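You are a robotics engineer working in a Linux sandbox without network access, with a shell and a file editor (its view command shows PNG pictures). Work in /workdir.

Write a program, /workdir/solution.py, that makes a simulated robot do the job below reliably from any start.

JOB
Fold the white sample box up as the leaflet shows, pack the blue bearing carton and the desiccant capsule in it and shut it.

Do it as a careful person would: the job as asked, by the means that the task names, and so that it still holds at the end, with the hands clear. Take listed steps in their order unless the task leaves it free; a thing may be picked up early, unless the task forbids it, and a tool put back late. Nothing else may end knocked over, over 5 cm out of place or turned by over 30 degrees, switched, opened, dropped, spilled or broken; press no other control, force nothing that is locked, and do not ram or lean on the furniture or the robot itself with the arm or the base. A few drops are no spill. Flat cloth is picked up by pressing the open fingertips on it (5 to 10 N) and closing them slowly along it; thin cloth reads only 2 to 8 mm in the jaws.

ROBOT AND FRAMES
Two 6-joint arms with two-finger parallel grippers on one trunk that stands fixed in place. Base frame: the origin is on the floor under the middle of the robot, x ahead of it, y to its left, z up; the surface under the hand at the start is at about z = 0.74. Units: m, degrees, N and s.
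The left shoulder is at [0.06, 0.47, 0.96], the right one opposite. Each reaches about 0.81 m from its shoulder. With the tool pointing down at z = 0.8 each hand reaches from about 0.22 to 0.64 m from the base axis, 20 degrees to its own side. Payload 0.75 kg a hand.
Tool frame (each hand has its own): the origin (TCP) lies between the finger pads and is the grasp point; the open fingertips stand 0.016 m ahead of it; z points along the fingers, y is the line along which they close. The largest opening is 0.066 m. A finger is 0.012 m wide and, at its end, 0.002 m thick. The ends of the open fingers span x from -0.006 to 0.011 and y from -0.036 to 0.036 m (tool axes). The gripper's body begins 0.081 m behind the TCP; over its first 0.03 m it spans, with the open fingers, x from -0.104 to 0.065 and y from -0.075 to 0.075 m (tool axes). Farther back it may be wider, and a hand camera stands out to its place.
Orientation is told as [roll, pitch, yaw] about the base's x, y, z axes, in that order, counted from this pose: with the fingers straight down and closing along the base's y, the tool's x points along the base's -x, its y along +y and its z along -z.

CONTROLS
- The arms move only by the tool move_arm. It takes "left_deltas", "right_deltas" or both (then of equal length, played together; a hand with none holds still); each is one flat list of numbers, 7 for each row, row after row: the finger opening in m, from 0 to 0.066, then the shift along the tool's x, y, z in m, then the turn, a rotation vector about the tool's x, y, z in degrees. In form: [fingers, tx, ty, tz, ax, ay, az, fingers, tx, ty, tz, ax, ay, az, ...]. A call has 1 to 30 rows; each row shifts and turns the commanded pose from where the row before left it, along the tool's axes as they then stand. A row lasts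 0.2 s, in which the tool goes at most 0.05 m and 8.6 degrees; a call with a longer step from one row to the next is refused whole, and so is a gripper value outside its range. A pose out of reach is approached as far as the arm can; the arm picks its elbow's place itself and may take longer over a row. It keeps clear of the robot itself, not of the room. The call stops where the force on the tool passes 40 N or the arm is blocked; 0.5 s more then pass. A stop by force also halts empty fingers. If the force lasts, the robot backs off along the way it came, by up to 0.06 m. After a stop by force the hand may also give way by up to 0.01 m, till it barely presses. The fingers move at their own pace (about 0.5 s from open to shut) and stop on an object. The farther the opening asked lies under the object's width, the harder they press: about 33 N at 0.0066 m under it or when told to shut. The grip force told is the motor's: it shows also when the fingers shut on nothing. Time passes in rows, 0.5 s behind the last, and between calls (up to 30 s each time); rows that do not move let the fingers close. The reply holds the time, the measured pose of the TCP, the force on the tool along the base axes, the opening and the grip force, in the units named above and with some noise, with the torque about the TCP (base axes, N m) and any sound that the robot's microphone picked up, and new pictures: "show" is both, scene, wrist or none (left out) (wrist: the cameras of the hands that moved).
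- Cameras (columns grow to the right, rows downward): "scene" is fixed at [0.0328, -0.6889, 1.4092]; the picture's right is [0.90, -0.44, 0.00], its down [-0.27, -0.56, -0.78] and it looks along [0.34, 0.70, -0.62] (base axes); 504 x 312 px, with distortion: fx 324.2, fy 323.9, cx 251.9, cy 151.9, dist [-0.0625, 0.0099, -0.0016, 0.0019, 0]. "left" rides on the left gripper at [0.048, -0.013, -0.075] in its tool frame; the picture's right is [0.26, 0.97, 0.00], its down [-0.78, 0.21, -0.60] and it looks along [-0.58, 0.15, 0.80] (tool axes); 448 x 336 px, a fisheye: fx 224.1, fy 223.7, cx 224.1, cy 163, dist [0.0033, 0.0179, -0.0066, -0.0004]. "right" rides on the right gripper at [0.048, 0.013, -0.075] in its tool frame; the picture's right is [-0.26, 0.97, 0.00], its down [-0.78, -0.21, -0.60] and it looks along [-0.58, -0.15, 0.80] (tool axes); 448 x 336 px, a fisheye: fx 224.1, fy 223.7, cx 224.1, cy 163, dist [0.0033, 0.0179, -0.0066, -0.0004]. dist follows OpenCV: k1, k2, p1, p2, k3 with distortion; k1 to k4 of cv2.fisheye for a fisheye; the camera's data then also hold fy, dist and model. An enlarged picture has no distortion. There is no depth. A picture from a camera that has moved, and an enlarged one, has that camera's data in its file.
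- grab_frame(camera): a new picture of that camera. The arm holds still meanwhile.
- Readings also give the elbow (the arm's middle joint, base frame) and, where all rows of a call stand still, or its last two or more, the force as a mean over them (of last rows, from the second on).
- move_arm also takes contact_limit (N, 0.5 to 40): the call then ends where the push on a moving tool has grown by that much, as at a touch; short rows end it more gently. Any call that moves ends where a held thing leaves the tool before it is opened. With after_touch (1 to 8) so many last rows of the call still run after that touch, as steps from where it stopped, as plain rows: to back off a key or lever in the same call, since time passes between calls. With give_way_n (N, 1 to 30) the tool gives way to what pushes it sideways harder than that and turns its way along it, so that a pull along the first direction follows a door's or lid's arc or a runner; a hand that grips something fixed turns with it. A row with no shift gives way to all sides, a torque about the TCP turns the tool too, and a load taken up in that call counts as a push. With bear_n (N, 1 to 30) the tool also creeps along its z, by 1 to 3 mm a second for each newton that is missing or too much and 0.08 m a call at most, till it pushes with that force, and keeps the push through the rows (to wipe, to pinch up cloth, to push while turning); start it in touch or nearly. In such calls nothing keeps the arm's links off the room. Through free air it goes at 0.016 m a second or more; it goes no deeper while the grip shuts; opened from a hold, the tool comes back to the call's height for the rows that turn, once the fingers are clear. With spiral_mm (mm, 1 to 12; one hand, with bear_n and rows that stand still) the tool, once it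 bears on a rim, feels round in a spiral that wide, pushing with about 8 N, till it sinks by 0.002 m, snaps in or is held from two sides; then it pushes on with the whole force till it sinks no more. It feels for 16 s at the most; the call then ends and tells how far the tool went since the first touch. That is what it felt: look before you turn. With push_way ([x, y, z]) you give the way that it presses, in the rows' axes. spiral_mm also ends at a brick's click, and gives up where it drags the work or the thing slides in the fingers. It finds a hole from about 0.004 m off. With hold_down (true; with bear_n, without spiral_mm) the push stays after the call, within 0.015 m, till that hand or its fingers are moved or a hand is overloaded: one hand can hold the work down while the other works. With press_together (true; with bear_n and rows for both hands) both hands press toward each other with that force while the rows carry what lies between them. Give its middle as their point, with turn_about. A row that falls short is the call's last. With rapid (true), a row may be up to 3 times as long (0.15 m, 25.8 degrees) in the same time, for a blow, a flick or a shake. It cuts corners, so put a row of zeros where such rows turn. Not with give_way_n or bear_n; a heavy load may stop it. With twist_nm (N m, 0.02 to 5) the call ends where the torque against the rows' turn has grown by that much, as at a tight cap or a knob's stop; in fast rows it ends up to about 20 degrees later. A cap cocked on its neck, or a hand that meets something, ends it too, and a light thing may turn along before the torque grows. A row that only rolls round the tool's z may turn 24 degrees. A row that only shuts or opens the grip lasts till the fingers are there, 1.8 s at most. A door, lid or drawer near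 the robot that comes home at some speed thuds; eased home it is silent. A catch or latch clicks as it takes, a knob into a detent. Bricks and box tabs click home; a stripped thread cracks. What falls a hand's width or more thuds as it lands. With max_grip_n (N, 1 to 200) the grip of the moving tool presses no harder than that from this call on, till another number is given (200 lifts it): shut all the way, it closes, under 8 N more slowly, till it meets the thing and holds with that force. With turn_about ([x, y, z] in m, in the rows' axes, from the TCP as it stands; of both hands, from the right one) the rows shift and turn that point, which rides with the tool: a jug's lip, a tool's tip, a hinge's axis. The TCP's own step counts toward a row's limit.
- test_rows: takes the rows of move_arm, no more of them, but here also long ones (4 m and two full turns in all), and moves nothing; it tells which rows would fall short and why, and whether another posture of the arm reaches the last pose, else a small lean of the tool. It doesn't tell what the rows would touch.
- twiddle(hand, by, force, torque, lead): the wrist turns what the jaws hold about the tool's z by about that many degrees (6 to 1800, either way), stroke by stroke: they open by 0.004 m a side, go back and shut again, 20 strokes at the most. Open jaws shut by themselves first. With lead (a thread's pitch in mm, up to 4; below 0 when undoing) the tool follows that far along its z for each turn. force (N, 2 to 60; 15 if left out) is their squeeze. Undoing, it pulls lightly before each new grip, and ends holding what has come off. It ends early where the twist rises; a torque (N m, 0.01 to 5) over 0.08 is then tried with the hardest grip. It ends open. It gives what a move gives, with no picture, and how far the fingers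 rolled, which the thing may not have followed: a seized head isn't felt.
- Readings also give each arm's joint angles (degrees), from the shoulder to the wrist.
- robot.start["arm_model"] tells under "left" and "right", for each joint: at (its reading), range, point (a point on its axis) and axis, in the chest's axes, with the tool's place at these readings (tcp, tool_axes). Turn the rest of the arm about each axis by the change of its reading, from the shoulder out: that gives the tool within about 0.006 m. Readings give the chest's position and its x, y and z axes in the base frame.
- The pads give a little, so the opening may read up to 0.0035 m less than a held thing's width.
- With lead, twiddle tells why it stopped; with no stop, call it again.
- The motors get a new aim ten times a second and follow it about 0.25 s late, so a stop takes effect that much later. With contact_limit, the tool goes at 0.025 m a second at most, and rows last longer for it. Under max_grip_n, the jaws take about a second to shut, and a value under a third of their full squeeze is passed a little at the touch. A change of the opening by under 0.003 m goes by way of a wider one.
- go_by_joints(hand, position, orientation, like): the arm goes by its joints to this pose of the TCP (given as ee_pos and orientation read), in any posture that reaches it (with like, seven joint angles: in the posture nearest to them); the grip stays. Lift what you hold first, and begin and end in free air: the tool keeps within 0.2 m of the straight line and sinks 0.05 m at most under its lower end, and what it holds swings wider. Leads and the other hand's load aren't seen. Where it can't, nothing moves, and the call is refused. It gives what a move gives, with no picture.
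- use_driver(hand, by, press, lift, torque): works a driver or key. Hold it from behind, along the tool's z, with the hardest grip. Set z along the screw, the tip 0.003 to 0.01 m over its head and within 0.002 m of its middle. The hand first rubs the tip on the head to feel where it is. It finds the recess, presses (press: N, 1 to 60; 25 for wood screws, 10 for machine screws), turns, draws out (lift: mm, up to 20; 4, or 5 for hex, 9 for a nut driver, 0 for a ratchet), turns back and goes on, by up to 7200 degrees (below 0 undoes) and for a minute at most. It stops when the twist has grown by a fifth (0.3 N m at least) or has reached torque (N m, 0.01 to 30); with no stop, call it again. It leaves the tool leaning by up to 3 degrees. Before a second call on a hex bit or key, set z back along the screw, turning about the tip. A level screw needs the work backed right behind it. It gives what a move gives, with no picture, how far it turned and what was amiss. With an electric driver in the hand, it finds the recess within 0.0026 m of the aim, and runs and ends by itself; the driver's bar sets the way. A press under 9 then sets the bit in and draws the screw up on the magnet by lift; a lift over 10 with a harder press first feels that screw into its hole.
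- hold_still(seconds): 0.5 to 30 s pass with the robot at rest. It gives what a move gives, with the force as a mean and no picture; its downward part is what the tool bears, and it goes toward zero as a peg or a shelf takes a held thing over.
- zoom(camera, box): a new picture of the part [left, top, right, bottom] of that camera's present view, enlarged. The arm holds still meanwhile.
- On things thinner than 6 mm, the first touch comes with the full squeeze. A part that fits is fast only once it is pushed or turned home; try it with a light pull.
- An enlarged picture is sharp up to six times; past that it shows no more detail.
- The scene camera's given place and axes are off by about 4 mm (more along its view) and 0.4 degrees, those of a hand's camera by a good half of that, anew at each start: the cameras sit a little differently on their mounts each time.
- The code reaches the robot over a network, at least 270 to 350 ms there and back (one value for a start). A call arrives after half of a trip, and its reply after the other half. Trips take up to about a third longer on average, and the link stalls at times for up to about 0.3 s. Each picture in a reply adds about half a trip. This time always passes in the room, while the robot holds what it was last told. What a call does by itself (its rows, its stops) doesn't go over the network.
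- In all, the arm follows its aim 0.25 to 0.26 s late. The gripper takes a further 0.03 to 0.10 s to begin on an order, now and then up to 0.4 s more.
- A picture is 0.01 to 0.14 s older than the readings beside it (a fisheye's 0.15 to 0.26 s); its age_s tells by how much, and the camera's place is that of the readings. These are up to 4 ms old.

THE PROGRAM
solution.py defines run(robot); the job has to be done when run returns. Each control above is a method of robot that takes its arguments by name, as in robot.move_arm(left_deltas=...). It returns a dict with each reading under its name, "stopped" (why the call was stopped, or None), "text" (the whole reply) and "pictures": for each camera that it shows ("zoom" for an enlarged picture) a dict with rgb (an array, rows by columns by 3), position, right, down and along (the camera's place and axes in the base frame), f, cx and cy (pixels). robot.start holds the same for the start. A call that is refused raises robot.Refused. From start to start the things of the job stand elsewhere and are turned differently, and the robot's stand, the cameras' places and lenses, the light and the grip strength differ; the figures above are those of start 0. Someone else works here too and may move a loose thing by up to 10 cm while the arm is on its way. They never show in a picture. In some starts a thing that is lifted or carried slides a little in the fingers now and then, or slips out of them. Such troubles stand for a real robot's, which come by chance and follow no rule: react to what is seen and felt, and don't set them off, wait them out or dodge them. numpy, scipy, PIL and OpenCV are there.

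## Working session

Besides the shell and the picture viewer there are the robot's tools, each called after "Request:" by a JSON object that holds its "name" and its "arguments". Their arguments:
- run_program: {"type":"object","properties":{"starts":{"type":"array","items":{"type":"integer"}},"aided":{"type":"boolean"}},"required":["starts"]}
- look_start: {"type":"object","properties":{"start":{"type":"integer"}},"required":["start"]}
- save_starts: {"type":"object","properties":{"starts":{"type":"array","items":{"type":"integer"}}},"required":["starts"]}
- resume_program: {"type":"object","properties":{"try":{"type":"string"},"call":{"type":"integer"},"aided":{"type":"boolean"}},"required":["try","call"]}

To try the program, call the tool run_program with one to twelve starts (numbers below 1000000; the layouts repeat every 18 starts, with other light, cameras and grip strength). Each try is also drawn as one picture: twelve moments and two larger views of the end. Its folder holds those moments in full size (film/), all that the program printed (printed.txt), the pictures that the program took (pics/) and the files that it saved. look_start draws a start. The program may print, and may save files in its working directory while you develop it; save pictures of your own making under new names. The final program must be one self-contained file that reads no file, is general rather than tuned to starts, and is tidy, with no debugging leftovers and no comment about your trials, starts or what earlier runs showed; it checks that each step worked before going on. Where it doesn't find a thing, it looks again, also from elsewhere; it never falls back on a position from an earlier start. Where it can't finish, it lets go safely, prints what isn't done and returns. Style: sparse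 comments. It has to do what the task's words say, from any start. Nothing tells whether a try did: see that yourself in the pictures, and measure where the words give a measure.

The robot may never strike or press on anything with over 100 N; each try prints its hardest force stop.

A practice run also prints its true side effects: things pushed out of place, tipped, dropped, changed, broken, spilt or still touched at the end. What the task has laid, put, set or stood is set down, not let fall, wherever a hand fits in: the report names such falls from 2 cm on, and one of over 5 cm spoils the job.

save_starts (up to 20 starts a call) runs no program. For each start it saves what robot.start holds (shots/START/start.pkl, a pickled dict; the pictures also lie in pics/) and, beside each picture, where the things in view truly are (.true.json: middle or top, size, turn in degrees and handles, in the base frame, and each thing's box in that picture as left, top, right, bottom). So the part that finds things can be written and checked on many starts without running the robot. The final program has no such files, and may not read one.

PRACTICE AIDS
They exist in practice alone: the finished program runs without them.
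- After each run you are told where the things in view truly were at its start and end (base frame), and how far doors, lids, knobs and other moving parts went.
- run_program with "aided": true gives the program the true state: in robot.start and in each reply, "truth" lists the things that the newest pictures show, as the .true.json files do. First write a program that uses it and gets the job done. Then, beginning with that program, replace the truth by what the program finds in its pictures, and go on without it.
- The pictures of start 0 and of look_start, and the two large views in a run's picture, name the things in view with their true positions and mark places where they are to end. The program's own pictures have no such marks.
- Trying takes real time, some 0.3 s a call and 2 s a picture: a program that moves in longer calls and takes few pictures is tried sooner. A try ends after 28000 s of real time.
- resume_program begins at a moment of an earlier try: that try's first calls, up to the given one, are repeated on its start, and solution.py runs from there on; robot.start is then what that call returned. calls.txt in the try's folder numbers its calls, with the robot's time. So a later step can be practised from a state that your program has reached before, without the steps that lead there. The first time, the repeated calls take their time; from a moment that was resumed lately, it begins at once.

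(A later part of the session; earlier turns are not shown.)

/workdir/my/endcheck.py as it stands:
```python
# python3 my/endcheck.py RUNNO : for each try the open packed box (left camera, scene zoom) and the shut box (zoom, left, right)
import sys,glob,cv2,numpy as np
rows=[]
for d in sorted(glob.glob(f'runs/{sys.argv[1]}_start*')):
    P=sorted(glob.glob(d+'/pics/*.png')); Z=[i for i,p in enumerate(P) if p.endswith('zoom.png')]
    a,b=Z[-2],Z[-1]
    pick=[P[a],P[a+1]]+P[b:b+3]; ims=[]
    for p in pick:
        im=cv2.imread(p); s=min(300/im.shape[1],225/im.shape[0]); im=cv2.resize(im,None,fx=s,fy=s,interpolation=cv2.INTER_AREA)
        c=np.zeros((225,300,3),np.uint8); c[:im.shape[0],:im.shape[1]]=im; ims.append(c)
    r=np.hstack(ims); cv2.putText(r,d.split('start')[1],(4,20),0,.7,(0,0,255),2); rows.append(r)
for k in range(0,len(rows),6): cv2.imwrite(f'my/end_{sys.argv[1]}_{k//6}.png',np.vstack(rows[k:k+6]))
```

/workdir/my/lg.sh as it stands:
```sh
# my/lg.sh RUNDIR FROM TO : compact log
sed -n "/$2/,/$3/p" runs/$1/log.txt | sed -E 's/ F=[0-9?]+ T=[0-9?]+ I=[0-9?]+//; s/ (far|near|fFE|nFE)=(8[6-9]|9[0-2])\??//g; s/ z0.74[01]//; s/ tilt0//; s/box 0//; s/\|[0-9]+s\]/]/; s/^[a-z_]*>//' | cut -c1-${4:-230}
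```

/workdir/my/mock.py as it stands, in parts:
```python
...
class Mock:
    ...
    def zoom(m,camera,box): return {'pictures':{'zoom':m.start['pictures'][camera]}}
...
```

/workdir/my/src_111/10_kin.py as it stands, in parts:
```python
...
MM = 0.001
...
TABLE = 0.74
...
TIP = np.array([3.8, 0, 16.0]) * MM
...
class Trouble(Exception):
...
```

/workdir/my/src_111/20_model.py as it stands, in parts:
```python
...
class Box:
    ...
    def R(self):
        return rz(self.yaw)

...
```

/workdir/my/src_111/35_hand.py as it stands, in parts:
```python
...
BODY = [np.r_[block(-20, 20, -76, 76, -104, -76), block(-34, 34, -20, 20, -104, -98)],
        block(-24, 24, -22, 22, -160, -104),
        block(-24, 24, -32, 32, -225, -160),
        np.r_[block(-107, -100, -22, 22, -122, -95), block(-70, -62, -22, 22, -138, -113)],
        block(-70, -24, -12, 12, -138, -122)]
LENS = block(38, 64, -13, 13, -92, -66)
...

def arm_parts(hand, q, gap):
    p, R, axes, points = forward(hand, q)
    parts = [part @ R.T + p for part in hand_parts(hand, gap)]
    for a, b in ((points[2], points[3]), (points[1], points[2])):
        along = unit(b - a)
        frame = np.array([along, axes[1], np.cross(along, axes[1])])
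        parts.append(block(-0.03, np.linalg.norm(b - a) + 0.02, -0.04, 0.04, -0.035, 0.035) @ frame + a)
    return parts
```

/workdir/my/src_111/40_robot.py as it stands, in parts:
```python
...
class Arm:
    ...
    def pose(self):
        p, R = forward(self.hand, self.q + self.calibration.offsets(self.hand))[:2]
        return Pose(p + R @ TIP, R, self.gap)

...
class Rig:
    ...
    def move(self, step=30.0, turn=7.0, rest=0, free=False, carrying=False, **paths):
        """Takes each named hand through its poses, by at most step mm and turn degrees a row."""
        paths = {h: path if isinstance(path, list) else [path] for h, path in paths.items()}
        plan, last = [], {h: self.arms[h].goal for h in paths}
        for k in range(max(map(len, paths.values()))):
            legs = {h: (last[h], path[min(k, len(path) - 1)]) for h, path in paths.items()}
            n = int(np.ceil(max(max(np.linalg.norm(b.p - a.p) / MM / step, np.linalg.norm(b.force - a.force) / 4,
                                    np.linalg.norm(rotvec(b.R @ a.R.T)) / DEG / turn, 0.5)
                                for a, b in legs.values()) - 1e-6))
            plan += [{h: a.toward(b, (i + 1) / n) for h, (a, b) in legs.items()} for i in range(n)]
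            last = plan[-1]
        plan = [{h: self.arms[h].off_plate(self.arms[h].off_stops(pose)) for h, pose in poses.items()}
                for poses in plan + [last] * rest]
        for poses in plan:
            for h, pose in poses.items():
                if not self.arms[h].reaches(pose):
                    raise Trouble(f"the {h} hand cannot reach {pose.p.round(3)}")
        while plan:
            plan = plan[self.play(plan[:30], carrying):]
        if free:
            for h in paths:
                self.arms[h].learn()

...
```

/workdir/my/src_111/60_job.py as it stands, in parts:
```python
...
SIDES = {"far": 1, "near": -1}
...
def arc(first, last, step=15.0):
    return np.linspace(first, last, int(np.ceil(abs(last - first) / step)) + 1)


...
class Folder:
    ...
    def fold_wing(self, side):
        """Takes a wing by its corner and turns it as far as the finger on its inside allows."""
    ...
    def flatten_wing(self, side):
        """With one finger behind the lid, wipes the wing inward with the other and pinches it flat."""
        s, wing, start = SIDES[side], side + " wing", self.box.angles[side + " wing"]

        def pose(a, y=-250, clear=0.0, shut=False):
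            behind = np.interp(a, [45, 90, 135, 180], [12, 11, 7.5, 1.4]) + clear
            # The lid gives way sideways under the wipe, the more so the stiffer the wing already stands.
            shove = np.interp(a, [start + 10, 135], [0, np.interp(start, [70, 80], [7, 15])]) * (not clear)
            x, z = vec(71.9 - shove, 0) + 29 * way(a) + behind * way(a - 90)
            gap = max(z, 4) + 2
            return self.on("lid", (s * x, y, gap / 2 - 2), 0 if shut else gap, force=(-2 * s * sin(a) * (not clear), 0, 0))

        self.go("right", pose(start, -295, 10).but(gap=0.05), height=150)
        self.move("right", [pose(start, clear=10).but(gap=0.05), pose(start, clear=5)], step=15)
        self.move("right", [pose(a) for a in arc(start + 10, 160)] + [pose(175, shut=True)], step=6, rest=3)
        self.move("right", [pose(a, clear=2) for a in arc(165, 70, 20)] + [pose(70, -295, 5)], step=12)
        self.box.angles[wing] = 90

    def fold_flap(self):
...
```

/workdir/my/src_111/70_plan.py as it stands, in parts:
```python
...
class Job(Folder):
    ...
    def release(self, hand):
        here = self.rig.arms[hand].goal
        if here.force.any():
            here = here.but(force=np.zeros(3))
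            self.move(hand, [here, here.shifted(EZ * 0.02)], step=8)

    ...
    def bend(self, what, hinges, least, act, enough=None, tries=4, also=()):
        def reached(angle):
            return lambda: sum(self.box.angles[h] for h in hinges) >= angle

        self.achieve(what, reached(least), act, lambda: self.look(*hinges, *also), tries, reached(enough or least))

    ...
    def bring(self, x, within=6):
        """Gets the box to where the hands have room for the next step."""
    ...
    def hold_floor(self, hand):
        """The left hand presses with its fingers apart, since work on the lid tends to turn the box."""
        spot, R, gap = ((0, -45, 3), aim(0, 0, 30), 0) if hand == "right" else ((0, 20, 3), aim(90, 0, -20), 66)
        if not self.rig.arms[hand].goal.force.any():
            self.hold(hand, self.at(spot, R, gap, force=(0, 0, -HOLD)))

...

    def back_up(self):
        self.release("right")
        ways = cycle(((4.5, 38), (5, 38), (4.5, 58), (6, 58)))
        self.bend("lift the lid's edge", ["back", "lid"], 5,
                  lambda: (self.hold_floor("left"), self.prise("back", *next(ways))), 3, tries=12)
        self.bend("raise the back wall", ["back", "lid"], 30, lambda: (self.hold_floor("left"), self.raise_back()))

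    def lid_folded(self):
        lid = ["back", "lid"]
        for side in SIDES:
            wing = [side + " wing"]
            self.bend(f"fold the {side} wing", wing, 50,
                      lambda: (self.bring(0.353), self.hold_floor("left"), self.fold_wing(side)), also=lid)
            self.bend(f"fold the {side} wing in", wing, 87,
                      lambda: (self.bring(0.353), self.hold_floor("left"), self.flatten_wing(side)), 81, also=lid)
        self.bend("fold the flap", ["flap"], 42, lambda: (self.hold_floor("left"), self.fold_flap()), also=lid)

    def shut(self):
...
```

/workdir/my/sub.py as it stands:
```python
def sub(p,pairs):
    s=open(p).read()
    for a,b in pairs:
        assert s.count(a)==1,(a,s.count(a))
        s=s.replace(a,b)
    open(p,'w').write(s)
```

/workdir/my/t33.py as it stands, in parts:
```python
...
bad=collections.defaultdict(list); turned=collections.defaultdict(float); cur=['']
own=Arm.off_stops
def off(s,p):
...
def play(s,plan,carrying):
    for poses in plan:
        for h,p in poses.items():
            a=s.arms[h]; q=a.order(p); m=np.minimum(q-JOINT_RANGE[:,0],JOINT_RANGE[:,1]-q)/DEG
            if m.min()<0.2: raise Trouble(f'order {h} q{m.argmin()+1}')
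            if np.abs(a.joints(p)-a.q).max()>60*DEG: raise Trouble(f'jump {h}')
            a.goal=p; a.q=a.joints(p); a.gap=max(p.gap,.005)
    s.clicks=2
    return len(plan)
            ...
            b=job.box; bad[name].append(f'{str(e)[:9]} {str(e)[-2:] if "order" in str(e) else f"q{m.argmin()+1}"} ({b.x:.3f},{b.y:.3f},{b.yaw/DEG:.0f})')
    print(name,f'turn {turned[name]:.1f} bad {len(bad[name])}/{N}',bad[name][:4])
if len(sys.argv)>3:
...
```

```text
truly, parts that move: white sample box right side turns from 90 (shut) to 0 (open) degrees: -0 at the start, -0.1 to 156.8 on the way, 89.2 at the end; white sample box right front ear turns from 90 (shut) to 0 (open) degrees: -0 at the start, -61 to 172 on the way, 89.6 at the end; white sample box front wall turns from 90 (shut) to 0 (open) degrees: -0 at the start, -0.1 to 91 on the way, 89.4 at the end; white sample box right back ear turns from 90 (shut) to 0 (open) degrees: 0 at the start, -61 to 170.8 on the way, 89.5 at the end; white sample box wall top turns from 90 (shut) to 0 (open) degrees: -0 at the start, -0.5 to 102.4 on the way, 89.5 at the end; white sample box back wall turns from 90 (shut) to 0 (open) degrees: -0 at the start, -0 to 90.5 on the way, 87.4 at the end; white sample box inner wall turns from 90 (shut) to 0 (open) degrees: 0 at the start, 0 to 109.4 on the way, 89.7 at the end; white sample box left side turns from 90 (shut) to 0 (open) degrees: -0 at the start, -0 to 148.4 on the way, 89.2 at the end
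The box is folded, packed and shut.

start 3010: the program ran to its end; ended at 1088 s after 419 calls; force stops 0; side effects: none; picture: runs/112_start3010/film.png
truly, at the start (base frame, m): white sample box middle [0.359, -0.254, 0.741], turned 152.0 degrees; blue bearing carton middle [0.365, 0.045, 0.75], turned -134.0 degrees; white sample box inside top [0.358, -0.256, 0.743], turned 152.0 degrees; desiccant capsule middle [0.511, 0.023, 0.75], turned -44.0 degrees; white sample box right front ear middle [0.32, -0.112, 0.741], turned to -0.0 degrees (shut 90.0, open 0.0); white sample box inner wall middle [0.435, -0.112, 0.741], turned to 0.0 degrees (shut 90.0, open 0.0); white sample box wall top middle [0.422, -0.136, 0.741], turned to -0.0 degrees (shut 90.0, open 0.0); white sample box front wall middle [0.409, -0.161, 0.741], turned to -0.0 degrees (shut 90.0, open 0.0); white sample box left side middle [0.448, -0.302, 0.741], turned to -0.0 degrees (shut 90.0, open 0.0); white sample box left back ear middle [0.398, -0.395, 0.741], turned to 0.0 degrees (shut 90.0, open 0.0); white sample box right side middle [0.27, -0.207, 0.741], turned to -0.0 degrees (shut 90.0, open 0.0); white sample box back wall middle [0.309, -0.348, 0.741], turned to -0.0 degrees (shut 90.0, open 0.0); white sample box left front ear middle [0.499, -0.207, 0.741], turned to -0.0 degrees (shut 90.0, open 0.0); white sample box left lid wing middle [0.34, -0.483, 0.741], turned to 0.0 degrees (shut 90.0, open 0.0); white sample box lid middle [0.261, -0.437, 0.741], turned to 0.0 degrees (shut 90.0, open 0.0); leaflet middle [0.736, -0.228, 0.873], turned -90.0 degrees
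truly, at the end (base frame, m): white sample box middle [0.357, -0.071, 0.741], turned -176.0 degrees; white sample box inside top [0.357, -0.072, 0.743], turned -176.0 degrees; white sample box right back ear middle [0.313, -0.153, 0.766], turned to 89.4 degrees (shut 90.0, open 0.0); white sample box back wall middle [0.363, -0.153, 0.766], turned to 87.4 degrees (shut 90.0, open 0.0); white sample box lid middle [0.358, -0.078, 0.79], turned to 92.7 degrees (shut 90.0, open 0.0); white sample box right lid wing middle [0.286, -0.08, 0.771], turned to 91.1 degrees (shut 90.0, open 0.0); white sample box right side middle [0.28, -0.076, 0.766], turned to 89.2 degrees (shut 90.0, open 0.0); white sample box left side middle [0.434, -0.065, 0.766], turned to 89.2 degrees (shut 90.0, open 0.0); white sample box wall top middle [0.351, 0.008, 0.791], turned to 88.4 degrees (shut 90.0, open 0.0); white sample box front wall middle [0.351, 0.011, 0.766], turned to 89.4 degrees (shut 90.0, open 0.0); white sample box right front ear middle [0.304, 0.004, 0.766], turned to 89.6 degrees (shut 90.0, open 0.0); white sample box lid flap middle [0.352, -0.001, 0.77], turned to 86.9 degrees (shut 90.0, open 0.0); white sample box inner wall middle [0.352, 0.004, 0.766], turned to 90.9 degrees (shut 90.0, open 0.0); leaflet middle [0.736, -0.228, 0.873], turned -90.0 degrees
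truly, parts that move: white sample box right front ear turns from 90 (shut) to 0 (open) degrees: -0 at the start, -70.9 to 170.2 on the way, 89.6 at the end; white sample box inner wall turns from 90 (shut) to 0 (open) degrees: 0 at the start, 0 to 109.5 on the way, 90.9 at the end; white sample box wall top turns from 90 (shut) to 0 (open) degrees: -0 at the start, -0.4 to 97.9 on the way, 88.4 at the end; white sample box front wall turns from 90 (shut) to 0 (open) degrees: -0 at the start, -0.2 to 90.6 on the way, 89.4 at the end; white sample box left side turns from 90 (shut) to 0 (open) degrees: -0 at the start, -0 to 148.3 on the way, 89.2 at the end; white sample box left back ear turns from 90 (shut) to 0 (open) degrees: 0 at the start, -31.9 to 170.7 on the way, 89.4 at the end; white sample box right side turns from 90 (shut) to 0 (open) degrees: -0 at the start, -0.1 to 159.4 on the way, 89.2 at the end; white sample box back wall turns from 90 (shut) to 0 (open) degrees: -0 at the start, -0.1 to 90.5 on the way, 87.4 at the end
The box is folded, packed and shut.

start 3008: the program ran to its end; ended at 1047 s after 396 calls; force stops 0; side effects: none; picture: runs/112_start3008/film.png
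truly, at the start (base frame, m): white sample box middle [0.443, -0.219, 0.741], turned -149.0 degrees; blue bearing carton middle [0.44, 0.159, 0.75], turned 68.0 degrees; white sample box inside top [0.443, -0.221, 0.743], turned -149.0 degrees; desiccant capsule middle [0.557, 0.073, 0.75], turned -76.0 degrees; white sample box right front ear middle [0.3, -0.18, 0.741], turned to -0.0 degrees (shut 90.0, open 0.0); white sample box front wall middle [0.387, -0.129, 0.741], turned to -0.0 degrees (shut 90.0, open 0.0); white sample box right side middle [0.356, -0.272, 0.741], turned to -0.0 degrees (shut 90.0, open 0.0); white sample box wall top middle [0.372, -0.105, 0.741], turned to -0.0 degrees (shut 90.0, open 0.0); white sample box inner wall middle [0.358, -0.081, 0.741], turned to 0.0 degrees (shut 90.0, open 0.0); white sample box left front ear middle [0.473, -0.075, 0.741], turned to -0.0 degrees (shut 90.0, open 0.0); white sample box left side middle [0.529, -0.166, 0.741], turned to -0.0 degrees (shut 90.0, open 0.0); white sample box right back ear middle [0.412, -0.362, 0.741], turned to 0.0 degrees (shut 90.0, open 0.0); white sample box back wall middle [0.498, -0.31, 0.741], turned to -0.0 degrees (shut 90.0, open 0.0); white sample box left back ear middle [0.584, -0.257, 0.741], turned to 0.0 degrees (shut 90.0, open 0.0); white sample box right lid wing middle [0.475, -0.446, 0.741], turned to 0.0 degrees (shut 90.0, open 0.0); white sample box lid middle [0.551, -0.396, 0.741], turned to 0.0 degrees (shut 90.0, open 0.0)
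truly, at the end (base frame, m): white sample box middle [0.355, -0.084, 0.741], turned -180.0 degrees; white sample box inside top [0.355, -0.085, 0.743], turned -180.0 degrees; white sample box right back ear middle [0.306, -0.162, 0.766], turned to 89.4 degrees (shut 90.0, open 0.0); white sample box back wall middle [0.355, -0.166, 0.766], turned to 87.4 degrees (shut 90.0, open 0.0); white sample box lid middle [0.355, -0.091, 0.79], turned to 92.8 degrees (shut 90.0, open 0.0); white sample box right lid wing middle [0.283, -0.088, 0.771], turned to 90.9 degrees (shut 90.0, open 0.0); white sample box right side middle [0.278, -0.084, 0.766], turned to 89.3 degrees (shut 90.0, open 0.0); white sample box left side middle [0.432, -0.084, 0.766], turned to 89.3 degrees (shut 90.0, open 0.0); white sample box wall top middle [0.355, -0.005, 0.791], turned to 89.4 degrees (shut 90.0, open 0.0); white sample box lid flap middle [0.355, -0.014, 0.77], turned to 86.9 degrees (shut 90.0, open 0.0); white sample box right front ear middle [0.307, -0.006, 0.766], turned to 89.6 degrees (shut 90.0, open 0.0); white sample box inner wall middle [0.355, -0.009, 0.766], turned to 89.7 degrees (shut 90.0, open 0.0); white sample box front wall middle [0.355, -0.002, 0.766], turned to 89.4 degrees (shut 90.0, open 0.0)
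truly, parts that move: white sample box right front ear turns from 90 (shut) to 0 (open) degrees: -0 at the start, -72 to 168.8 on the way, 89.6 at the end; white sample box front wall turns from 90 (shut) to 0 (open) degrees: -0 at the start, -0.1 to 90.8 on the way, 89.4 at the end; white sample box right side turns from 90 (shut) to 0 (open) degrees: -0 at the start, -0 to 159.7 on the way, 89.3 at the end; white sample box wall top turns from 90 (shut) to 0 (open) degrees: -0 at the start, -0.5 to 103.9 on the way, 89.4 at the end; white sample box inner wall turns from 90 (shut) to 0 (open) degrees: 0 at the start, -0.1 to 109.5 on the way, 89.7 at the end; white sample box left front ear turns from 90 (shut) to 0 (open) degrees: -0 at the start, -32.3 to 157.3 on the way, 89.6 at the end; white sample box left side turns from 90 (shut) to 0 (open) degrees: -0 at the start, -0 to 148.4 on the way, 89.3 at the end; white sample box right back ear turns from 90 (shut) to 0 (open) degrees: 0 at the start, -72 to 169.2 on the way, 89.4 at the end
The box is folded, packed and shut.

start 3017: the program ran to its end; ended at 1041 s after 390 calls; force stops 0; side effects: none; picture: runs/112_start3017/film.png
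truly, at the start (base frame, m): white sample box middle [0.308, -0.089, 0.741], turned 149.0 degrees; blue bearing carton middle [0.284, 0.296, 0.75], turned -74.0 degrees; white sample box inside top [0.307, -0.091, 0.743], turned 149.0 degrees; desiccant capsule middle [0.35, 0.212, 0.75], turned 27.0 degrees; white sample box right side middle [0.221, -0.037, 0.741], turned to -0.0 degrees (shut 90.0, open 0.0); white sample box back wall middle [0.254, -0.18, 0.741], turned to -0.0 degrees (shut 90.0, open 0.0); white sample box right back ear middle [0.167, -0.128, 0.741], turned to 0.0 degrees (shut 90.0, open 0.0); white sample box left side middle [0.395, -0.141, 0.741], turned to -0.0 degrees (shut 90.0, open 0.0); white sample box front wall middle [0.363, 0.002, 0.741], turned to -0.0 degrees (shut 90.0, open 0.0); white sample box right front ear middle [0.277, 0.055, 0.741], turned to -0.0 degrees (shut 90.0, open 0.0); white sample box left back ear middle [0.341, -0.232, 0.741], turned to 0.0 degrees (shut 90.0, open 0.0); white sample box wall top middle [0.377, 0.026, 0.741], turned to -0.0 degrees (shut 90.0, open 0.0); white sample box inner wall middle [0.391, 0.049, 0.741], turned to 0.0 degrees (shut 90.0, open 0.0); white sample box left front ear middle [0.45, -0.049, 0.741], turned to -0.0 degrees (shut 90.0, open 0.0); white sample box lid middle [0.202, -0.267, 0.741], turned to 0.0 degrees (shut 90.0, open 0.0); leaflet middle [0.589, -0.087, 0.873], turned -91.0 degrees
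truly, at the end (base frame, m): white sample box middle [0.36, -0.071, 0.741], turned -179.0 degrees; white sample box inside top [0.36, -0.072, 0.743], turned -179.0 degrees; white sample box right back ear middle [0.312, -0.15, 0.766], turned to 89.4 degrees (shut 90.0, open 0.0); white sample box back wall middle [0.362, -0.153, 0.766], turned to 87.4 degrees (shut 90.0, open 0.0); white sample box lid middle [0.361, -0.078, 0.79], turned to 92.9 degrees (shut 90.0, open 0.0); white sample box right lid wing middle [0.289, -0.076, 0.771], turned to 91.2 degrees (shut 90.0, open 0.0); white sample box right side middle [0.284, -0.072, 0.766], turned to 89.4 degrees (shut 90.0, open 0.0); white sample box left side middle [0.437, -0.069, 0.766], turned to 89.4 degrees (shut 90.0, open 0.0); white sample box wall top middle [0.359, 0.008, 0.791], turned to 90.5 degrees (shut 90.0, open 0.0); white sample box lid flap middle [0.359, 0.0, 0.77], turned to 86.8 degrees (shut 90.0, open 0.0); white sample box right front ear middle [0.312, 0.007, 0.766], turned to 89.6 degrees (shut 90.0, open 0.0); white sample box front wall middle [0.359, 0.011, 0.766], turned to 89.4 degrees (shut 90.0, open 0.0); white sample box inner wall middle [0.359, 0.004, 0.766], turned to 88.7 degrees (shut 90.0, open 0.0); leaflet middle [0.592, -0.086, 0.873], turned -90.0 degrees
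truly, parts that move: white sample box right side turns from 90 (shut) to 0 (open) degrees: -0 at the start, -0 to 160.7 on the way, 89.4 at the end; white sample box back wall turns from 90 (shut) to 0 (open) degrees: -0 at the start, -0 to 90.5 on the way, 87.4 at the end; white sample box right back ear turns from 90 (shut) to 0 (open) degrees: 0 at the start, -76.5 to 170.7 on the way, 89.4 at the end; white sample box left side turns from 90 (shut) to 0 (open) degrees: -0 at the start, -0 to 148.4 on the way, 89.4 at the end; white sample box front wall turns from 90 (shut) to 0 (open) degrees: -0 at the start, -0.1 to 90.6 on the way, 89.4 at the end; white sample box right front ear turns from 90 (shut) to 0 (open) degrees: -0 at the start, -76.6 to 171 on the way, 89.6 at the end; white sample box left back ear turns from 90 (shut) to 0 (open) degrees: 0 at the start, -32.5 to 167.2 on the way, 89.4 at the end; white sample box wall top turns from 90 (shut) to 0 (open) degrees: -0 at the start, -0.5 to 106.1 on the way, 90.5 at the end
The box is folded, packed and shut.

start 3012: the program ran to its end; ended at 1143 s after 438 calls; force stops 0; side effects: none; picture: runs/112_start3012/film.png
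truly, at the start (base frame, m): white sample box middle [0.322, -0.153, 0.741], turned 156.0 degrees; blue bearing carton middle [0.342, 0.157, 0.75], turned -97.0 degrees; white sample box inside top [0.321, -0.154, 0.743], turned 156.0 degrees; desiccant capsule middle [0.44, 0.158, 0.75], turned -120.0 degrees; white sample box right side middle [0.229, -0.113, 0.741], turned to -0.0 degrees (shut 90.0, open 0.0); white sample box left side middle [0.414, -0.193, 0.741], turned to -0.0 degrees (shut 90.0, open 0.0); white sample box front wall middle [0.364, -0.055, 0.741], turned to -0.0 degrees (shut 90.0, open 0.0); white sample box back wall middle [0.279, -0.25, 0.741], turned to -0.0 degrees (shut 90.0, open 0.0); white sample box inner wall middle [0.386, -0.005, 0.741], turned to 0.0 degrees (shut 90.0, open 0.0); white sample box wall top middle [0.375, -0.03, 0.741], turned to -0.0 degrees (shut 90.0, open 0.0); white sample box right front ear middle [0.272, -0.014, 0.741], turned to -0.0 degrees (shut 90.0, open 0.0); white sample box right back ear middle [0.187, -0.21, 0.741], turned to 0.0 degrees (shut 90.0, open 0.0); white sample box left front ear middle [0.457, -0.095, 0.741], turned to -0.0 degrees (shut 90.0, open 0.0); white sample box left back ear middle [0.372, -0.29, 0.741], turned to 0.0 degrees (shut 90.0, open 0.0); white sample box lid middle [0.239, -0.343, 0.741], turned to 0.0 degrees (shut 90.0, open 0.0); leaflet middle [0.622, -0.083, 0.873], turned -83.0 degrees
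truly, at the end (base frame, m): white sample box middle [0.35, -0.078, 0.741], turned 179.0 degrees; white sample box inside top [0.35, -0.08, 0.743], turned 179.0 degrees; white sample box back wall middle [0.349, -0.161, 0.766], turned to 87.4 degrees (shut 90.0, open 0.0); white sample box lid middle [0.35, -0.085, 0.79], turned to 92.8 degrees (shut 90.0, open 0.0); white sample box right lid wing middle [0.279, -0.081, 0.771], turned to 91.5 degrees (shut 90.0, open 0.0); white sample box right side middle [0.274, -0.076, 0.766], turned to 89.3 degrees (shut 90.0, open 0.0); white sample box left side middle [0.427, -0.079, 0.766], turned to 89.3 degrees (shut 90.0, open 0.0); white sample box wall top middle [0.352, 0.001, 0.791], turned to 89.3 degrees (shut 90.0, open 0.0); white sample box lid flap middle [0.352, -0.008, 0.77], turned to 86.8 degrees (shut 90.0, open 0.0); white sample box right front ear middle [0.304, 0.001, 0.766], turned to 89.6 degrees (shut 90.0, open 0.0); white sample box inner wall middle [0.352, -0.003, 0.766], turned to 89.8 degrees (shut 90.0, open 0.0); white sample box front wall middle [0.352, 0.004, 0.766], turned to 89.4 degrees (shut 90.0, open 0.0); leaflet middle [0.622, -0.083, 0.873], turned -83.0 degrees
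truly, parts that move: white sample box right side turns from 90 (shut) to 0 (open) degrees: -0 at the start, -0.1 to 160.5 on the way, 89.3 at the end; white sample box left side turns from 90 (shut) to 0 (open) degrees: -0 at the start, -0 to 147.9 on the way, 89.3 at the end; white sample box front wall turns from 90 (shut) to 0 (open) degrees: -0 at the start, -0.1 to 90.6 on the way, 89.4 at the end; white sample box back wall turns from 90 (shut) to 0 (open) degrees: -0 at the start, -0 to 90.5 on the way, 87.4 at the end; white sample box inner wall turns from 90 (shut) to 0 (open) degrees: 0 at the start, -0.6 to 109.1 on the way, 89.8 at the end; white sample box wall top turns from 90 (shut) to 0 (open) degrees: -0 at the start, -0.7 to 102.4 on the way, 89.3 at the end; white sample box right front ear turns from 90 (shut) to 0 (open) degrees: -0 at the start, -76.3 to 168.7 on the way, 89.6 at the end; white sample box right back ear turns from 90 (shut) to 0 (open) degrees: 0 at the start, -76.2 to 170.6 on the way, 89.4 at the end
trying to pack the carton: the carton is not where it was
The box is folded, packed and shut.
```

```bash
cd /workdir; ls runs/112_start3015/pics/*.png | tail -48 | xargs -n1 basename | tr '\n' ' '; echo; tail -130 runs/112_start3015/calls.txt | awk '{printf "%s:%s:%s ", $1,$2,substr($4,1,2)}'; python3 - <<'E'
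import glob,cv2,numpy as np
P=sorted(glob.glob('runs/112_start3015/pics/*zoom.png'))[-16:]; ims=[]
for p in P:
    im=cv2.imread(p); s=min(380/im.shape[1],270/im.shape[0]); im=cv2.resize(im,None,fx=s,fy=s,interpolation=cv2.INTER_AREA)
    c=np.zeros((270,380,3),np.uint8); c[:im.shape[0],:im.shape[1]]=im; cv2.putText(c,p.split('/')[-1][:3],(4,20),0,.7,(0,0,255),2); ims.append(c)
cv2.imwrite('my/f3015.png',np.vstack([np.hstack(ims[k:k+4]) for k in range(0,16,4)]))
E
```

```text
339_right.png 347_zoom.png 348_right.png 355_zoom.png 356_right.png 363_zoom.png 364_right.png 370_zoom.png 371_right.png 379_zoom.png 380_left.png 381_right.png 389_zoom.png 390_right.png 398_zoom.png 399_left.png 400_right.png 408_zoom.png 409_right.png 417_zoom.png 418_left.png 419_right.png 427_zoom.png 428_right.png 436_zoom.png 437_left.png 438_right.png 446_zoom.png 447_right.png 454_zoom.png 455_right.png 457_zoom.png 458_right.png 462_zoom.png 463_left.png 464_right.png 472_zoom.png 473_left.png 474_right.png 484_zoom.png 485_left.png 486_right.png 497_zoom.png 498_left.png 499_right.png 509_zoom.png 510_left.png 511_right.png 
328:827.9:mo 329:828.2:zo 330:828.7:gr 331:829.3:gr 332:835.1:mo 333:837.3:mo 334:840.4:mo 335:842.5:mo 336:846.8:mo 337:850.3:mo 338:854.0:mo 339:854.4:zo 340:854.9:gr 341:861.4:mo 342:866.0:mo 343:868.7:mo 344:870.5:mo 345:872.6:mo 346:875.7:mo 347:876.0:zo 348:876.5:gr 349:877.1:gr 350:883.5:mo 351:885.7:mo 352:888.8:mo 353:891.1:mo 354:895.4:mo 355:898.9:mo 356:902.6:mo 357:902.9:zo 358:903.4:gr 359:910.4:mo 360:915.0:mo 361:917.6:mo 362:919.5:mo 363:921.6:mo 364:924.7:mo 365:925.1:zo 366:925.6:gr 367:926.2:gr 368:932.1:mo 369:934.4:mo 370:937.5:mo 371:939.6:mo 372:944.1:mo 373:947.1:mo 374:950.8:mo 375:951.1:zo 376:951.7:gr 377:958.1:mo 378:962.8:mo 379:965.5:mo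 380:967.1:mo 381:969.1:mo 382:972.2:mo 383:972.5:zo 384:973.0:gr 385:973.6:gr 386:979.3:mo 387:981.5:mo 388:985.0:mo 389:987.5:mo 390:992.6:mo 391:996.4:mo 392:1000.5:mo 393:1000.8:zo 394:1001.3:gr 395:1006.5:mo 396:1008.6:mo 397:1013.1:mo 398:1015.9:mo 399:1019.2:mo 400:1019.5:zo 401:1020.0:gr 402:1031.0:mo 403:1031.3:zo 404:1031.8:gr 405:1044.8:mo 406:1050.0:mo 407:1052.4:mo 408:1052.7:zo 409:1053.2:gr 410:1053.7:gr 411:1065.2:mo 412:1067.9:mo 413:1069.7:mo 414:1071.8:mo 415:1075.0:mo 416:1077.6:mo 417:1078.0:zo 418:1078.5:gr 419:1079.0:gr 420:1085.0:mo 421:1087.2:mo 422:1091.8:mo 423:1092.8:go 424:1093.8:go 425:1096.5:mo 426:1098.9:mo 427:1103.6:mo 428:1107.5:mo 429:1107.8:zo 430:1108.3:gr 431:1108.8:gr 432:1116.3:mo 433:1118.6:mo 434:1123.1:mo 435:1124.2:go 436:1125.2:go 437:1127.9:mo 438:1130.3:mo 439:1134.8:mo 440:1138.7:mo 441:1139.0:zo 442:1139.5:gr 443:1140.0:gr 444:1147.5:mo 445:1149.8:mo 446:1154.3:mo 447:1155.3:go 448:1156.4:go 449:1159.0:mo 450:1161.5:mo 451:1166.1:mo 452:1169.9:mo 453:1170.3:zo 454:1170.8:gr 455:1171.3:gr 456:1177.5:mo 457:1179.9:mo 
```

View /workdir/my/f3015.png

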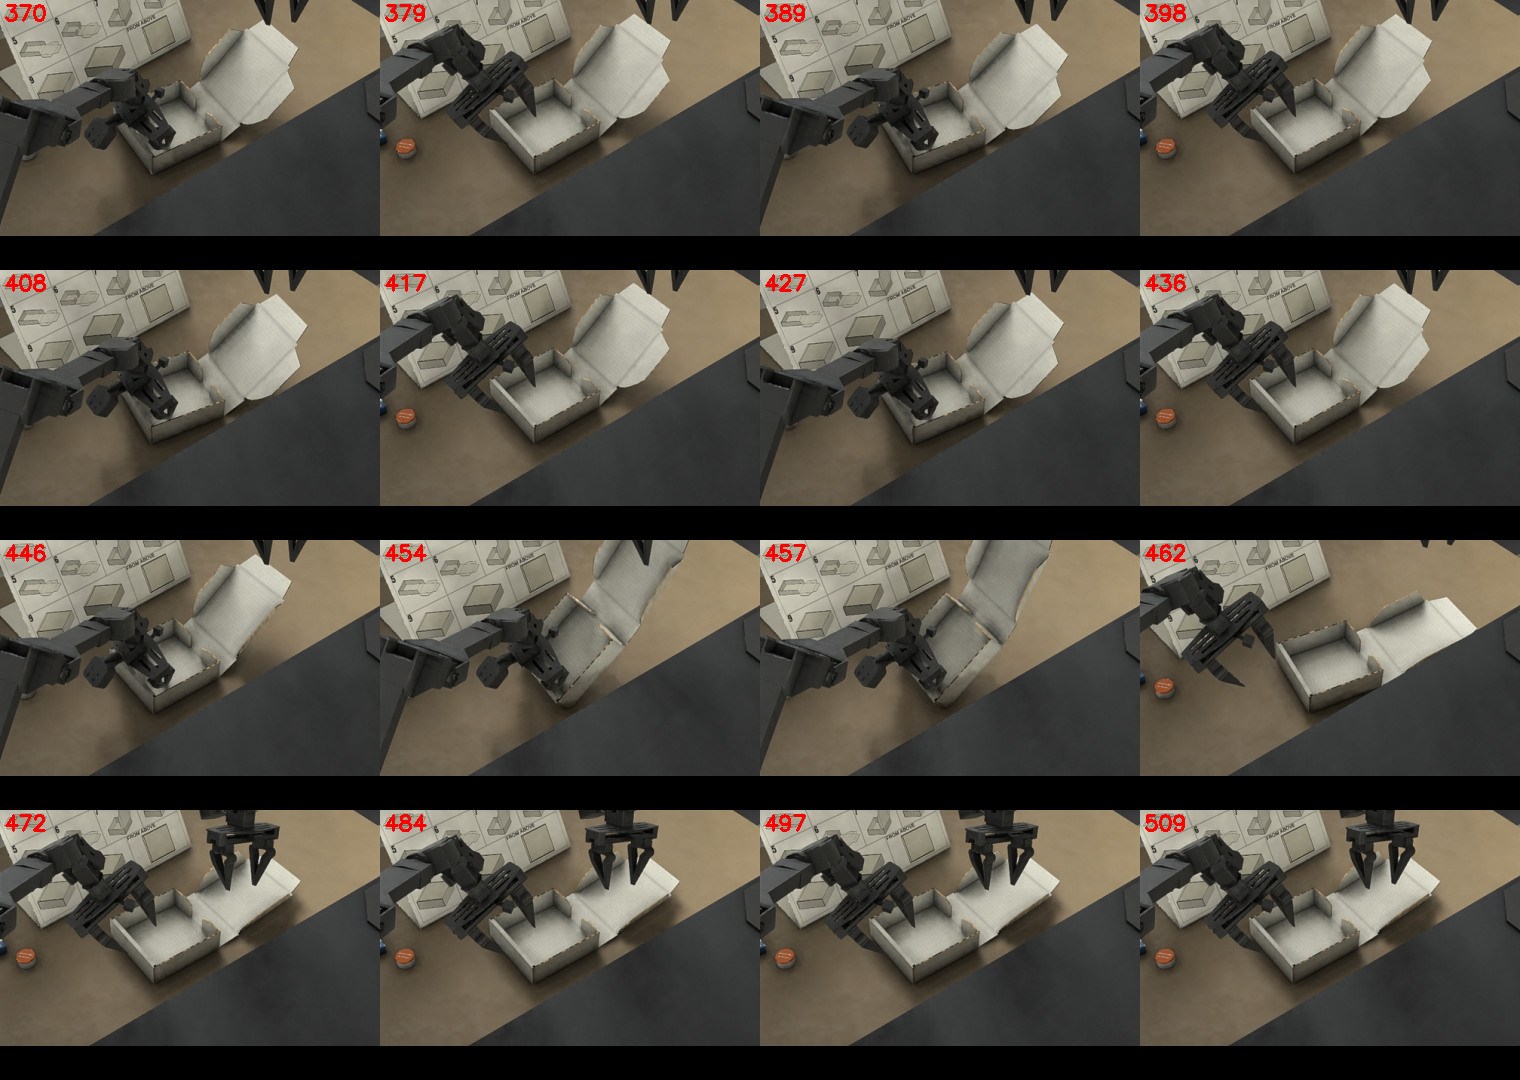

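```bash
cd /workdir; python3 - <<'E'
import glob,cv2,numpy as np
D='runs/112_start3015/pics/'; ims=[]
for n in ('446_zoom','454_zoom','457_zoom','447_right','455_right','458_right'):
    im=cv2.imread(D+n+'.png'); s=min(520/im.shape[1],390/im.shape[0]); im=cv2.resize(im,None,fx=s,fy=s,interpolation=cv2.INTER_CUBIC)
    c=np.zeros((390,520,3),np.uint8); c[:im.shape[0],:im.shape[1]]=im[:390,:520]; cv2.putText(c,n,(4,20),0,.7,(0,0,255),2); ims.append(c)
cv2.imwrite('my/f3015.png',np.vstack([np.hstack(ims[k:k+3]) for k in (0,3)]))
E
cat runs/112_start3015/pics/455_right.json | tr -d ' \n' | cut -c1-400; echo; grep -h "flatten_wing\|after fold the .* wing" runs/110_start2052/log.txt runs/107_start2027/log.txt | sed -E 's/ F=[0-9?]+ T=[0-9?]+ I=[0-9?]+//; s/ (far|near|fFE|nFE|fBE|nBE)=[0-9]+\??//g; s/ z0.74[01]//; s/ tilt0//; s/box 0//; s/\|[0-9]+s\]/]/; s/^[a-z_]*>//' | cut -c1-190
```

```text
{"position":[0.2539,-0.29,1.0877],"right":[0.2736,0.9309,0.242],"down":[0.9167,-0.3285,0.2274],"along":[0.2913,0.1597,-0.9432],"f":224.1,"cx":224.1,"cy":163.0,"fy":223.7,"dist":[0.0033,0.0179,-0.0066,-0.0004],"model":"fisheye","age_s":0.185}

^after fold the far wing
go [296] .350 -0.078 -0.6 B=30 L=8 Fl=-4 fW=66 |l [-3 24 5] e[-1 0 2] g66 F[-0 -1 25] |r*[ 106 -247 131] e[ 3 2 -3] g50 F[3 0 3] 
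flatten_wing [297] .350 -0.078 -0.6 B=30 L=8 Fl=-4 fW=66 |l [-3 24 5] e[-1 0 2] g66 F[-0 -0 25] |r*[ 98 -213 106] e[-0 -0 -1] g22 F[ 9 1 -7] 
flatten_wing [298] .343 -0.082 -5.7 B=32 L=7 Fl=-4 fW=172 |l [-7 21 5] e[-5 -2 2] g66 F[-0 -2 26] |r*[ 42 -224 105] e[ 6 -7 4] g4 F[ 6 -2 4] 
flatten_wing [299] .343 -0.082 -5.7 B=30 L=10 Fl=-4 fW=93 |l [-7 21 5] e[-5 -2 2] g66 F[-1 -0 25] |r*[ 97 -248 136] e[-1 0 1] g24 F[-0 1 -7] 
^after fold the far wing in
^after fold the near wing
go [321] .355 -0.081 -0.5 B=30 L=6 Fl=-4 fW=93? nW=66 |l [-4 24 5] e[-1 -1 2] g66 F[-2 3 28] |r*[-103 -253 131] e[ 1 -1 1] g50 F[ 1 -1 5] 
flatten_wing [322] .355 -0.081 -0.5 B=30 L=6 Fl=-4 fW=93? nW=66 |l [-4 24 5] e[-1 -1 2] g66 F[-2 2 28] |r*[-100 -216 105] e[-1 -1 1] g21 F[-6 -2 4] 
flatten_wing [323] .357 -0.081 1.1 B=30? L=10 Fl=-4 fW=93 nW=172 |l [-2 24 5] e[ 1 -0 2] g66 F[-3 2 26] |r*[ -40 -219  95] e[-4 1 -3] g6 F[-11 -1  4] 
flatten_wing [324] .357 -0.081 1.1 B=28 L=9 Fl=-4 fW=93? nW=92 |l [-2 24 5] e[ 1 -0 2] g66 F[-2 2 27] |r*[ -94 -251 134] e[ 3 -0 3] g24 F[-1 1 -7] 
^after fold the near wing in
^after fold the far wing
go [328] .358 -0.067 0.6 B=29 L=12? Fl=-3 fW=68 |l [-3 22 4] e[-1 3 1] g66 F[ 0 -0 25] |r*[ 102 -242 136] e[-2 1 -3] g51 F[-2 0 3] 
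flatten_wing [329] .358 -0.067 0.6 B=29? L=12 Fl=-3 fW=68 |l [-3 22 4] e[-1 3 1] g66 F[-1 0 24] |r*[ 98 -209 109] e[-0 -1 -1] g24 F[13 -0 -5] 
flatten_wing [330] .351 -0.072 -4.6 B=29? L=12 Fl=-3 fW=172 |l [-8 19 5] e[-6 0 2] g66 F[-2 2 26] |r*[ 38 -221 106] e[ 7 -7 2] g4 F[ 3 -2 4] 
flatten_wing [331] .351 -0.072 -4.6 B=29 L=12? Fl=-3 fW=92 |l [-8 19 5] e[-6 0 2] g66 F[-2 1 25] |r*[ 98 -242 140] e[ 0 0 -1] g26 F[ 0 -1 -8] 
^after fold the far wing in
^after fold the near wing
go [353] .358 -0.068 1.1 B=29 L=12? Fl=-7 fW=92? nW=66 |l [-2 22 5] e[-1 1 2] g66 F[-1 -2 24] |r*[-103 -251 130] e[ 1 -1 -1] g50 F[ 2 -1 5] 
flatten_wing [354] .358 -0.068 1.1 B=29? L=9 Fl=-7 fW=92? nW=66 |l [-3 22 4] e[-1 1 1] g66 F[-1 -2 23] |r*[ -99 -215 105] e[ 1 -1 0] g23 F[-8 -1 4] 
flatten_wing [355] .360 -0.067 2.3 B=29? L=12 Fl=-6 fW=92 nW=172 |l [-1 23 4] e[1 2 1] g66 F[ 0 -1 22] |r*[ -34 -216  99] e[-3 2 0] g7 F[-12  0  4] 
flatten_wing [356] .336 -0.093 z0.760 -8.1 tilt12 B=29? L=1 fW=92 nW=123 |l [-20  3 16] e[-18 -19 13] g66 F[-2 -9 26] |r*[-101 -236 136] e[-3 13 3] g35 F[ 6 25 -25] 
^after fold the near wing in
```

View /workdir/my/f3015.png

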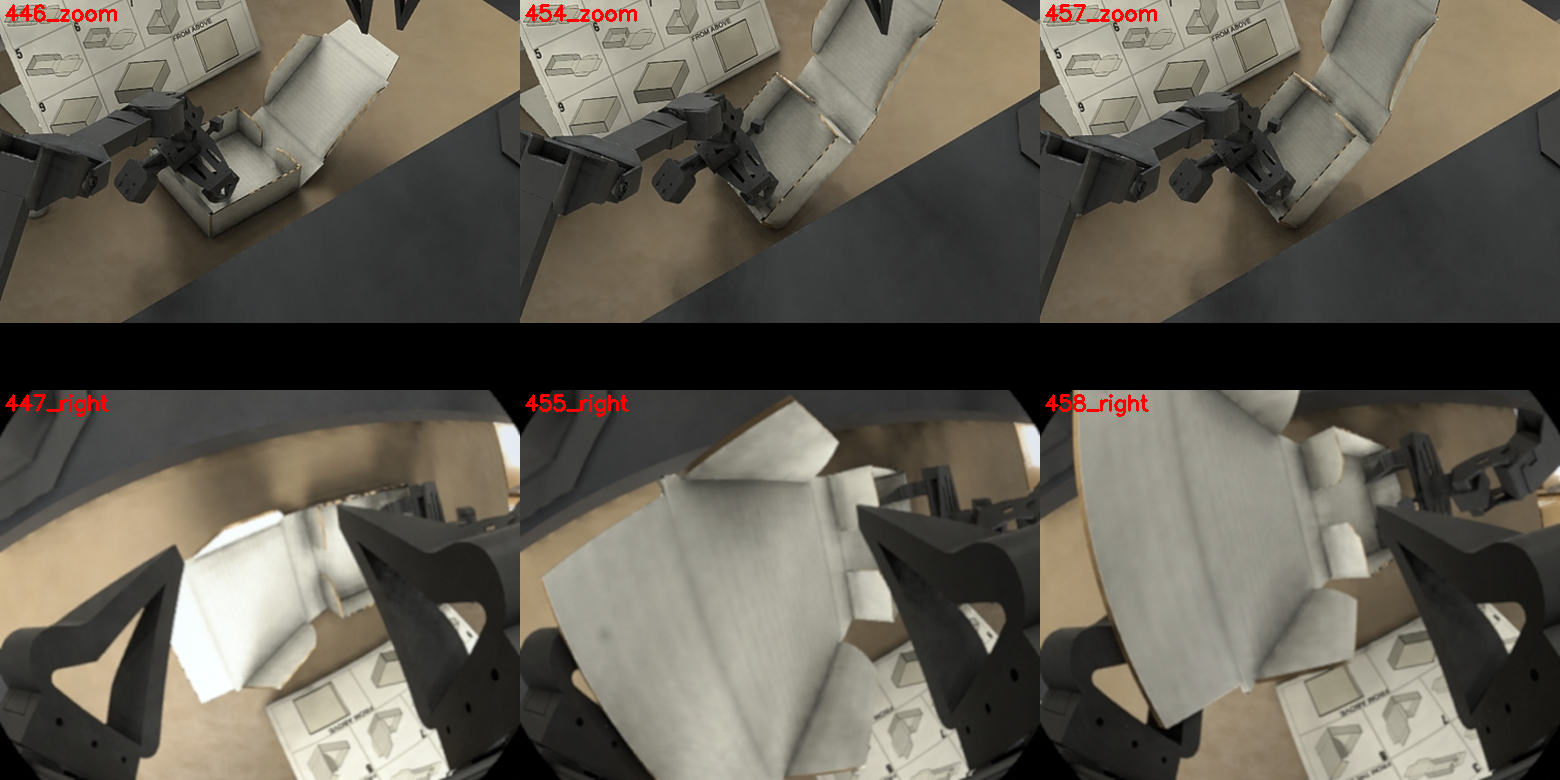

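```bash
cd /workdir; python3 - <<'E'
import sys; sys.path.insert(0,'my')
from sub import sub
sub('src/60_job.py',[
('''[pose(a, clear=2) for a in arc(165, 70, 20)] + [pose(70, -295, 5)], step=12)
''','''[pose(a, clear=2) for a in arc(165, 70, 20)] + [pose(70, y, 5) for y in (-295, -340)], step=12)
'''),
])
sub('src/35_hand.py',[('''def arm_parts(''','''def lowest(pose):
    """The height over the table of the hand's lowest point, the fingers aside."""
    return (np.vstack(BODY + [LENS]) * MM - TIP).dot(pose.R[2]).min() + pose.p[2] - TABLE


def arm_parts(''')])
sub('src/40_robot.py',[('''                    raise Trouble(f"the {h} hand cannot reach {pose.p.round(3)}")
''','''                    raise Trouble(f"the {h} hand cannot reach {pose.p.round(3)}")
                if lowest(pose) < -0.003:
                    raise Trouble(f"the {h} hand would strike the table")
''')])
sub('src/70_plan.py',[
('''    def back_up(self):
        self.release("right")
''','''    def back_up(self, least=30):
        self.release("right")
'''),
('''["back", "lid"], 30, lambda''','''["back", "lid"], least, lambda'''),
('''        lid = ["back", "lid"]
        for side in SIDES:
            wing = [side + " wing"]
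            self.bend(f"fold the {side} wing", wing, 50,
                      lambda: (self.bring(0.353), self.hold_floor("left"), self.fold_wing(side)), also=lid)
            self.bend(f"fold the {side} wing in", wing, 87,
                      lambda: (self.bring(0.353), self.hold_floor("left"), self.flatten_wing(side)), 81, also=lid)
        self.bend("fold the flap", ["flap"], 42, lambda: (self.hold_floor("left"), self.fold_flap()), also=lid)
''','''        def ready():
            self.bring(0.353)
            self.back_up(24)
            self.hold_floor("left")

        lid = ["back", "lid"]
        for side in SIDES:
            wing = [side + " wing"]
            self.bend(f"fold the {side} wing", wing, 50, lambda: (ready(), self.fold_wing(side)), also=lid)
            self.bend(f"fold the {side} wing in", wing, 87, lambda: (ready(), self.flatten_wing(side)), 81, 6, also=lid)
        self.bend("fold the flap", ["flap"], 42, lambda: (ready(), self.fold_flap()), also=lid)
''')])
E
python3 build.py my/e4.py
sed -e 's/^            a.goal=p; a.q=a.joints(p)/            low[cur[0]]=min(low.get(cur[0],1),lowest(p)); a.goal=p; a.q=a.joints(p)/' -e 's/^own=Arm.off_stops/low={}; own=Arm.off_stops/' -e "s/print(name,f'turn/print(name,f'low {low.get(name,0)*1000:.0f} turn/" my/t33.py > my/t43.py; python3 my/t43.py 30 1.2 | cut -c1-200
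grep -h "flatten_wing \[" runs/1[01]*/log.txt | grep -oE "B=[0-9]+\?? L=-?[0-9]+" | tr -d '?BL=' | awk '{print $1+$2}' | sort -n | uniq -c | tr '\n' ';'
```

```text
crease near low 57 turn 0.0 bad 0/30 []
crease far low 15 turn 1.6 bad 0/30 []
raise far low 25 turn 0.0 bad 0/30 []
raise near low 25 turn 3.0 bad 0/30 []
far front ear low 45 turn 0.0 bad 0/30 []
far back ear low 69 turn 0.0 bad 0/30 []
straighten far low 90 turn 0.0 bad 0/30 []
wing far low 38 turn 6.9 bad 0/30 []
flatten far low 62 turn 0.0 bad 0/30 []
near front ear low 45 turn 9.9 bad 0/30 []
near back ear low 69 turn 3.0 bad 0/30 []
straighten near low 113 turn 0.0 bad 0/30 []
wing near low 46 turn 0.0 bad 0/30 []
flatten near low 36 turn 0.0 bad 0/30 []
prise front low 83 turn 0.0 bad 0/30 []
raise front low 21 turn 0.0 bad 0/30 []
crease top low 53 turn 0.0 bad 0/30 []
roll low 22 turn 0.0 bad 0/30 []
pull low 104 turn 0.0 bad 0/30 []
drag low 70 turn 0.0 bad 0/30 []
prise back low 83 turn 0.0 bad 0/30 []
raise back low 24 turn 0.0 bad 0/30 []
flap low 66 turn 0.0 bad 0/30 []
shut low 16 turn 0.0 bad 0/30 []
reshut low 17 turn 0.0 bad 0/30 []
      4 25;      2 29;      4 30;     10 31;      5 32;      5 33;      7 34;     17 35;     18 36;     16 37;     15 38;     24 39;     33 40;     45 41;     28 42;     24 43;      4 44;      6 45;      3 46;      2 47;
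```

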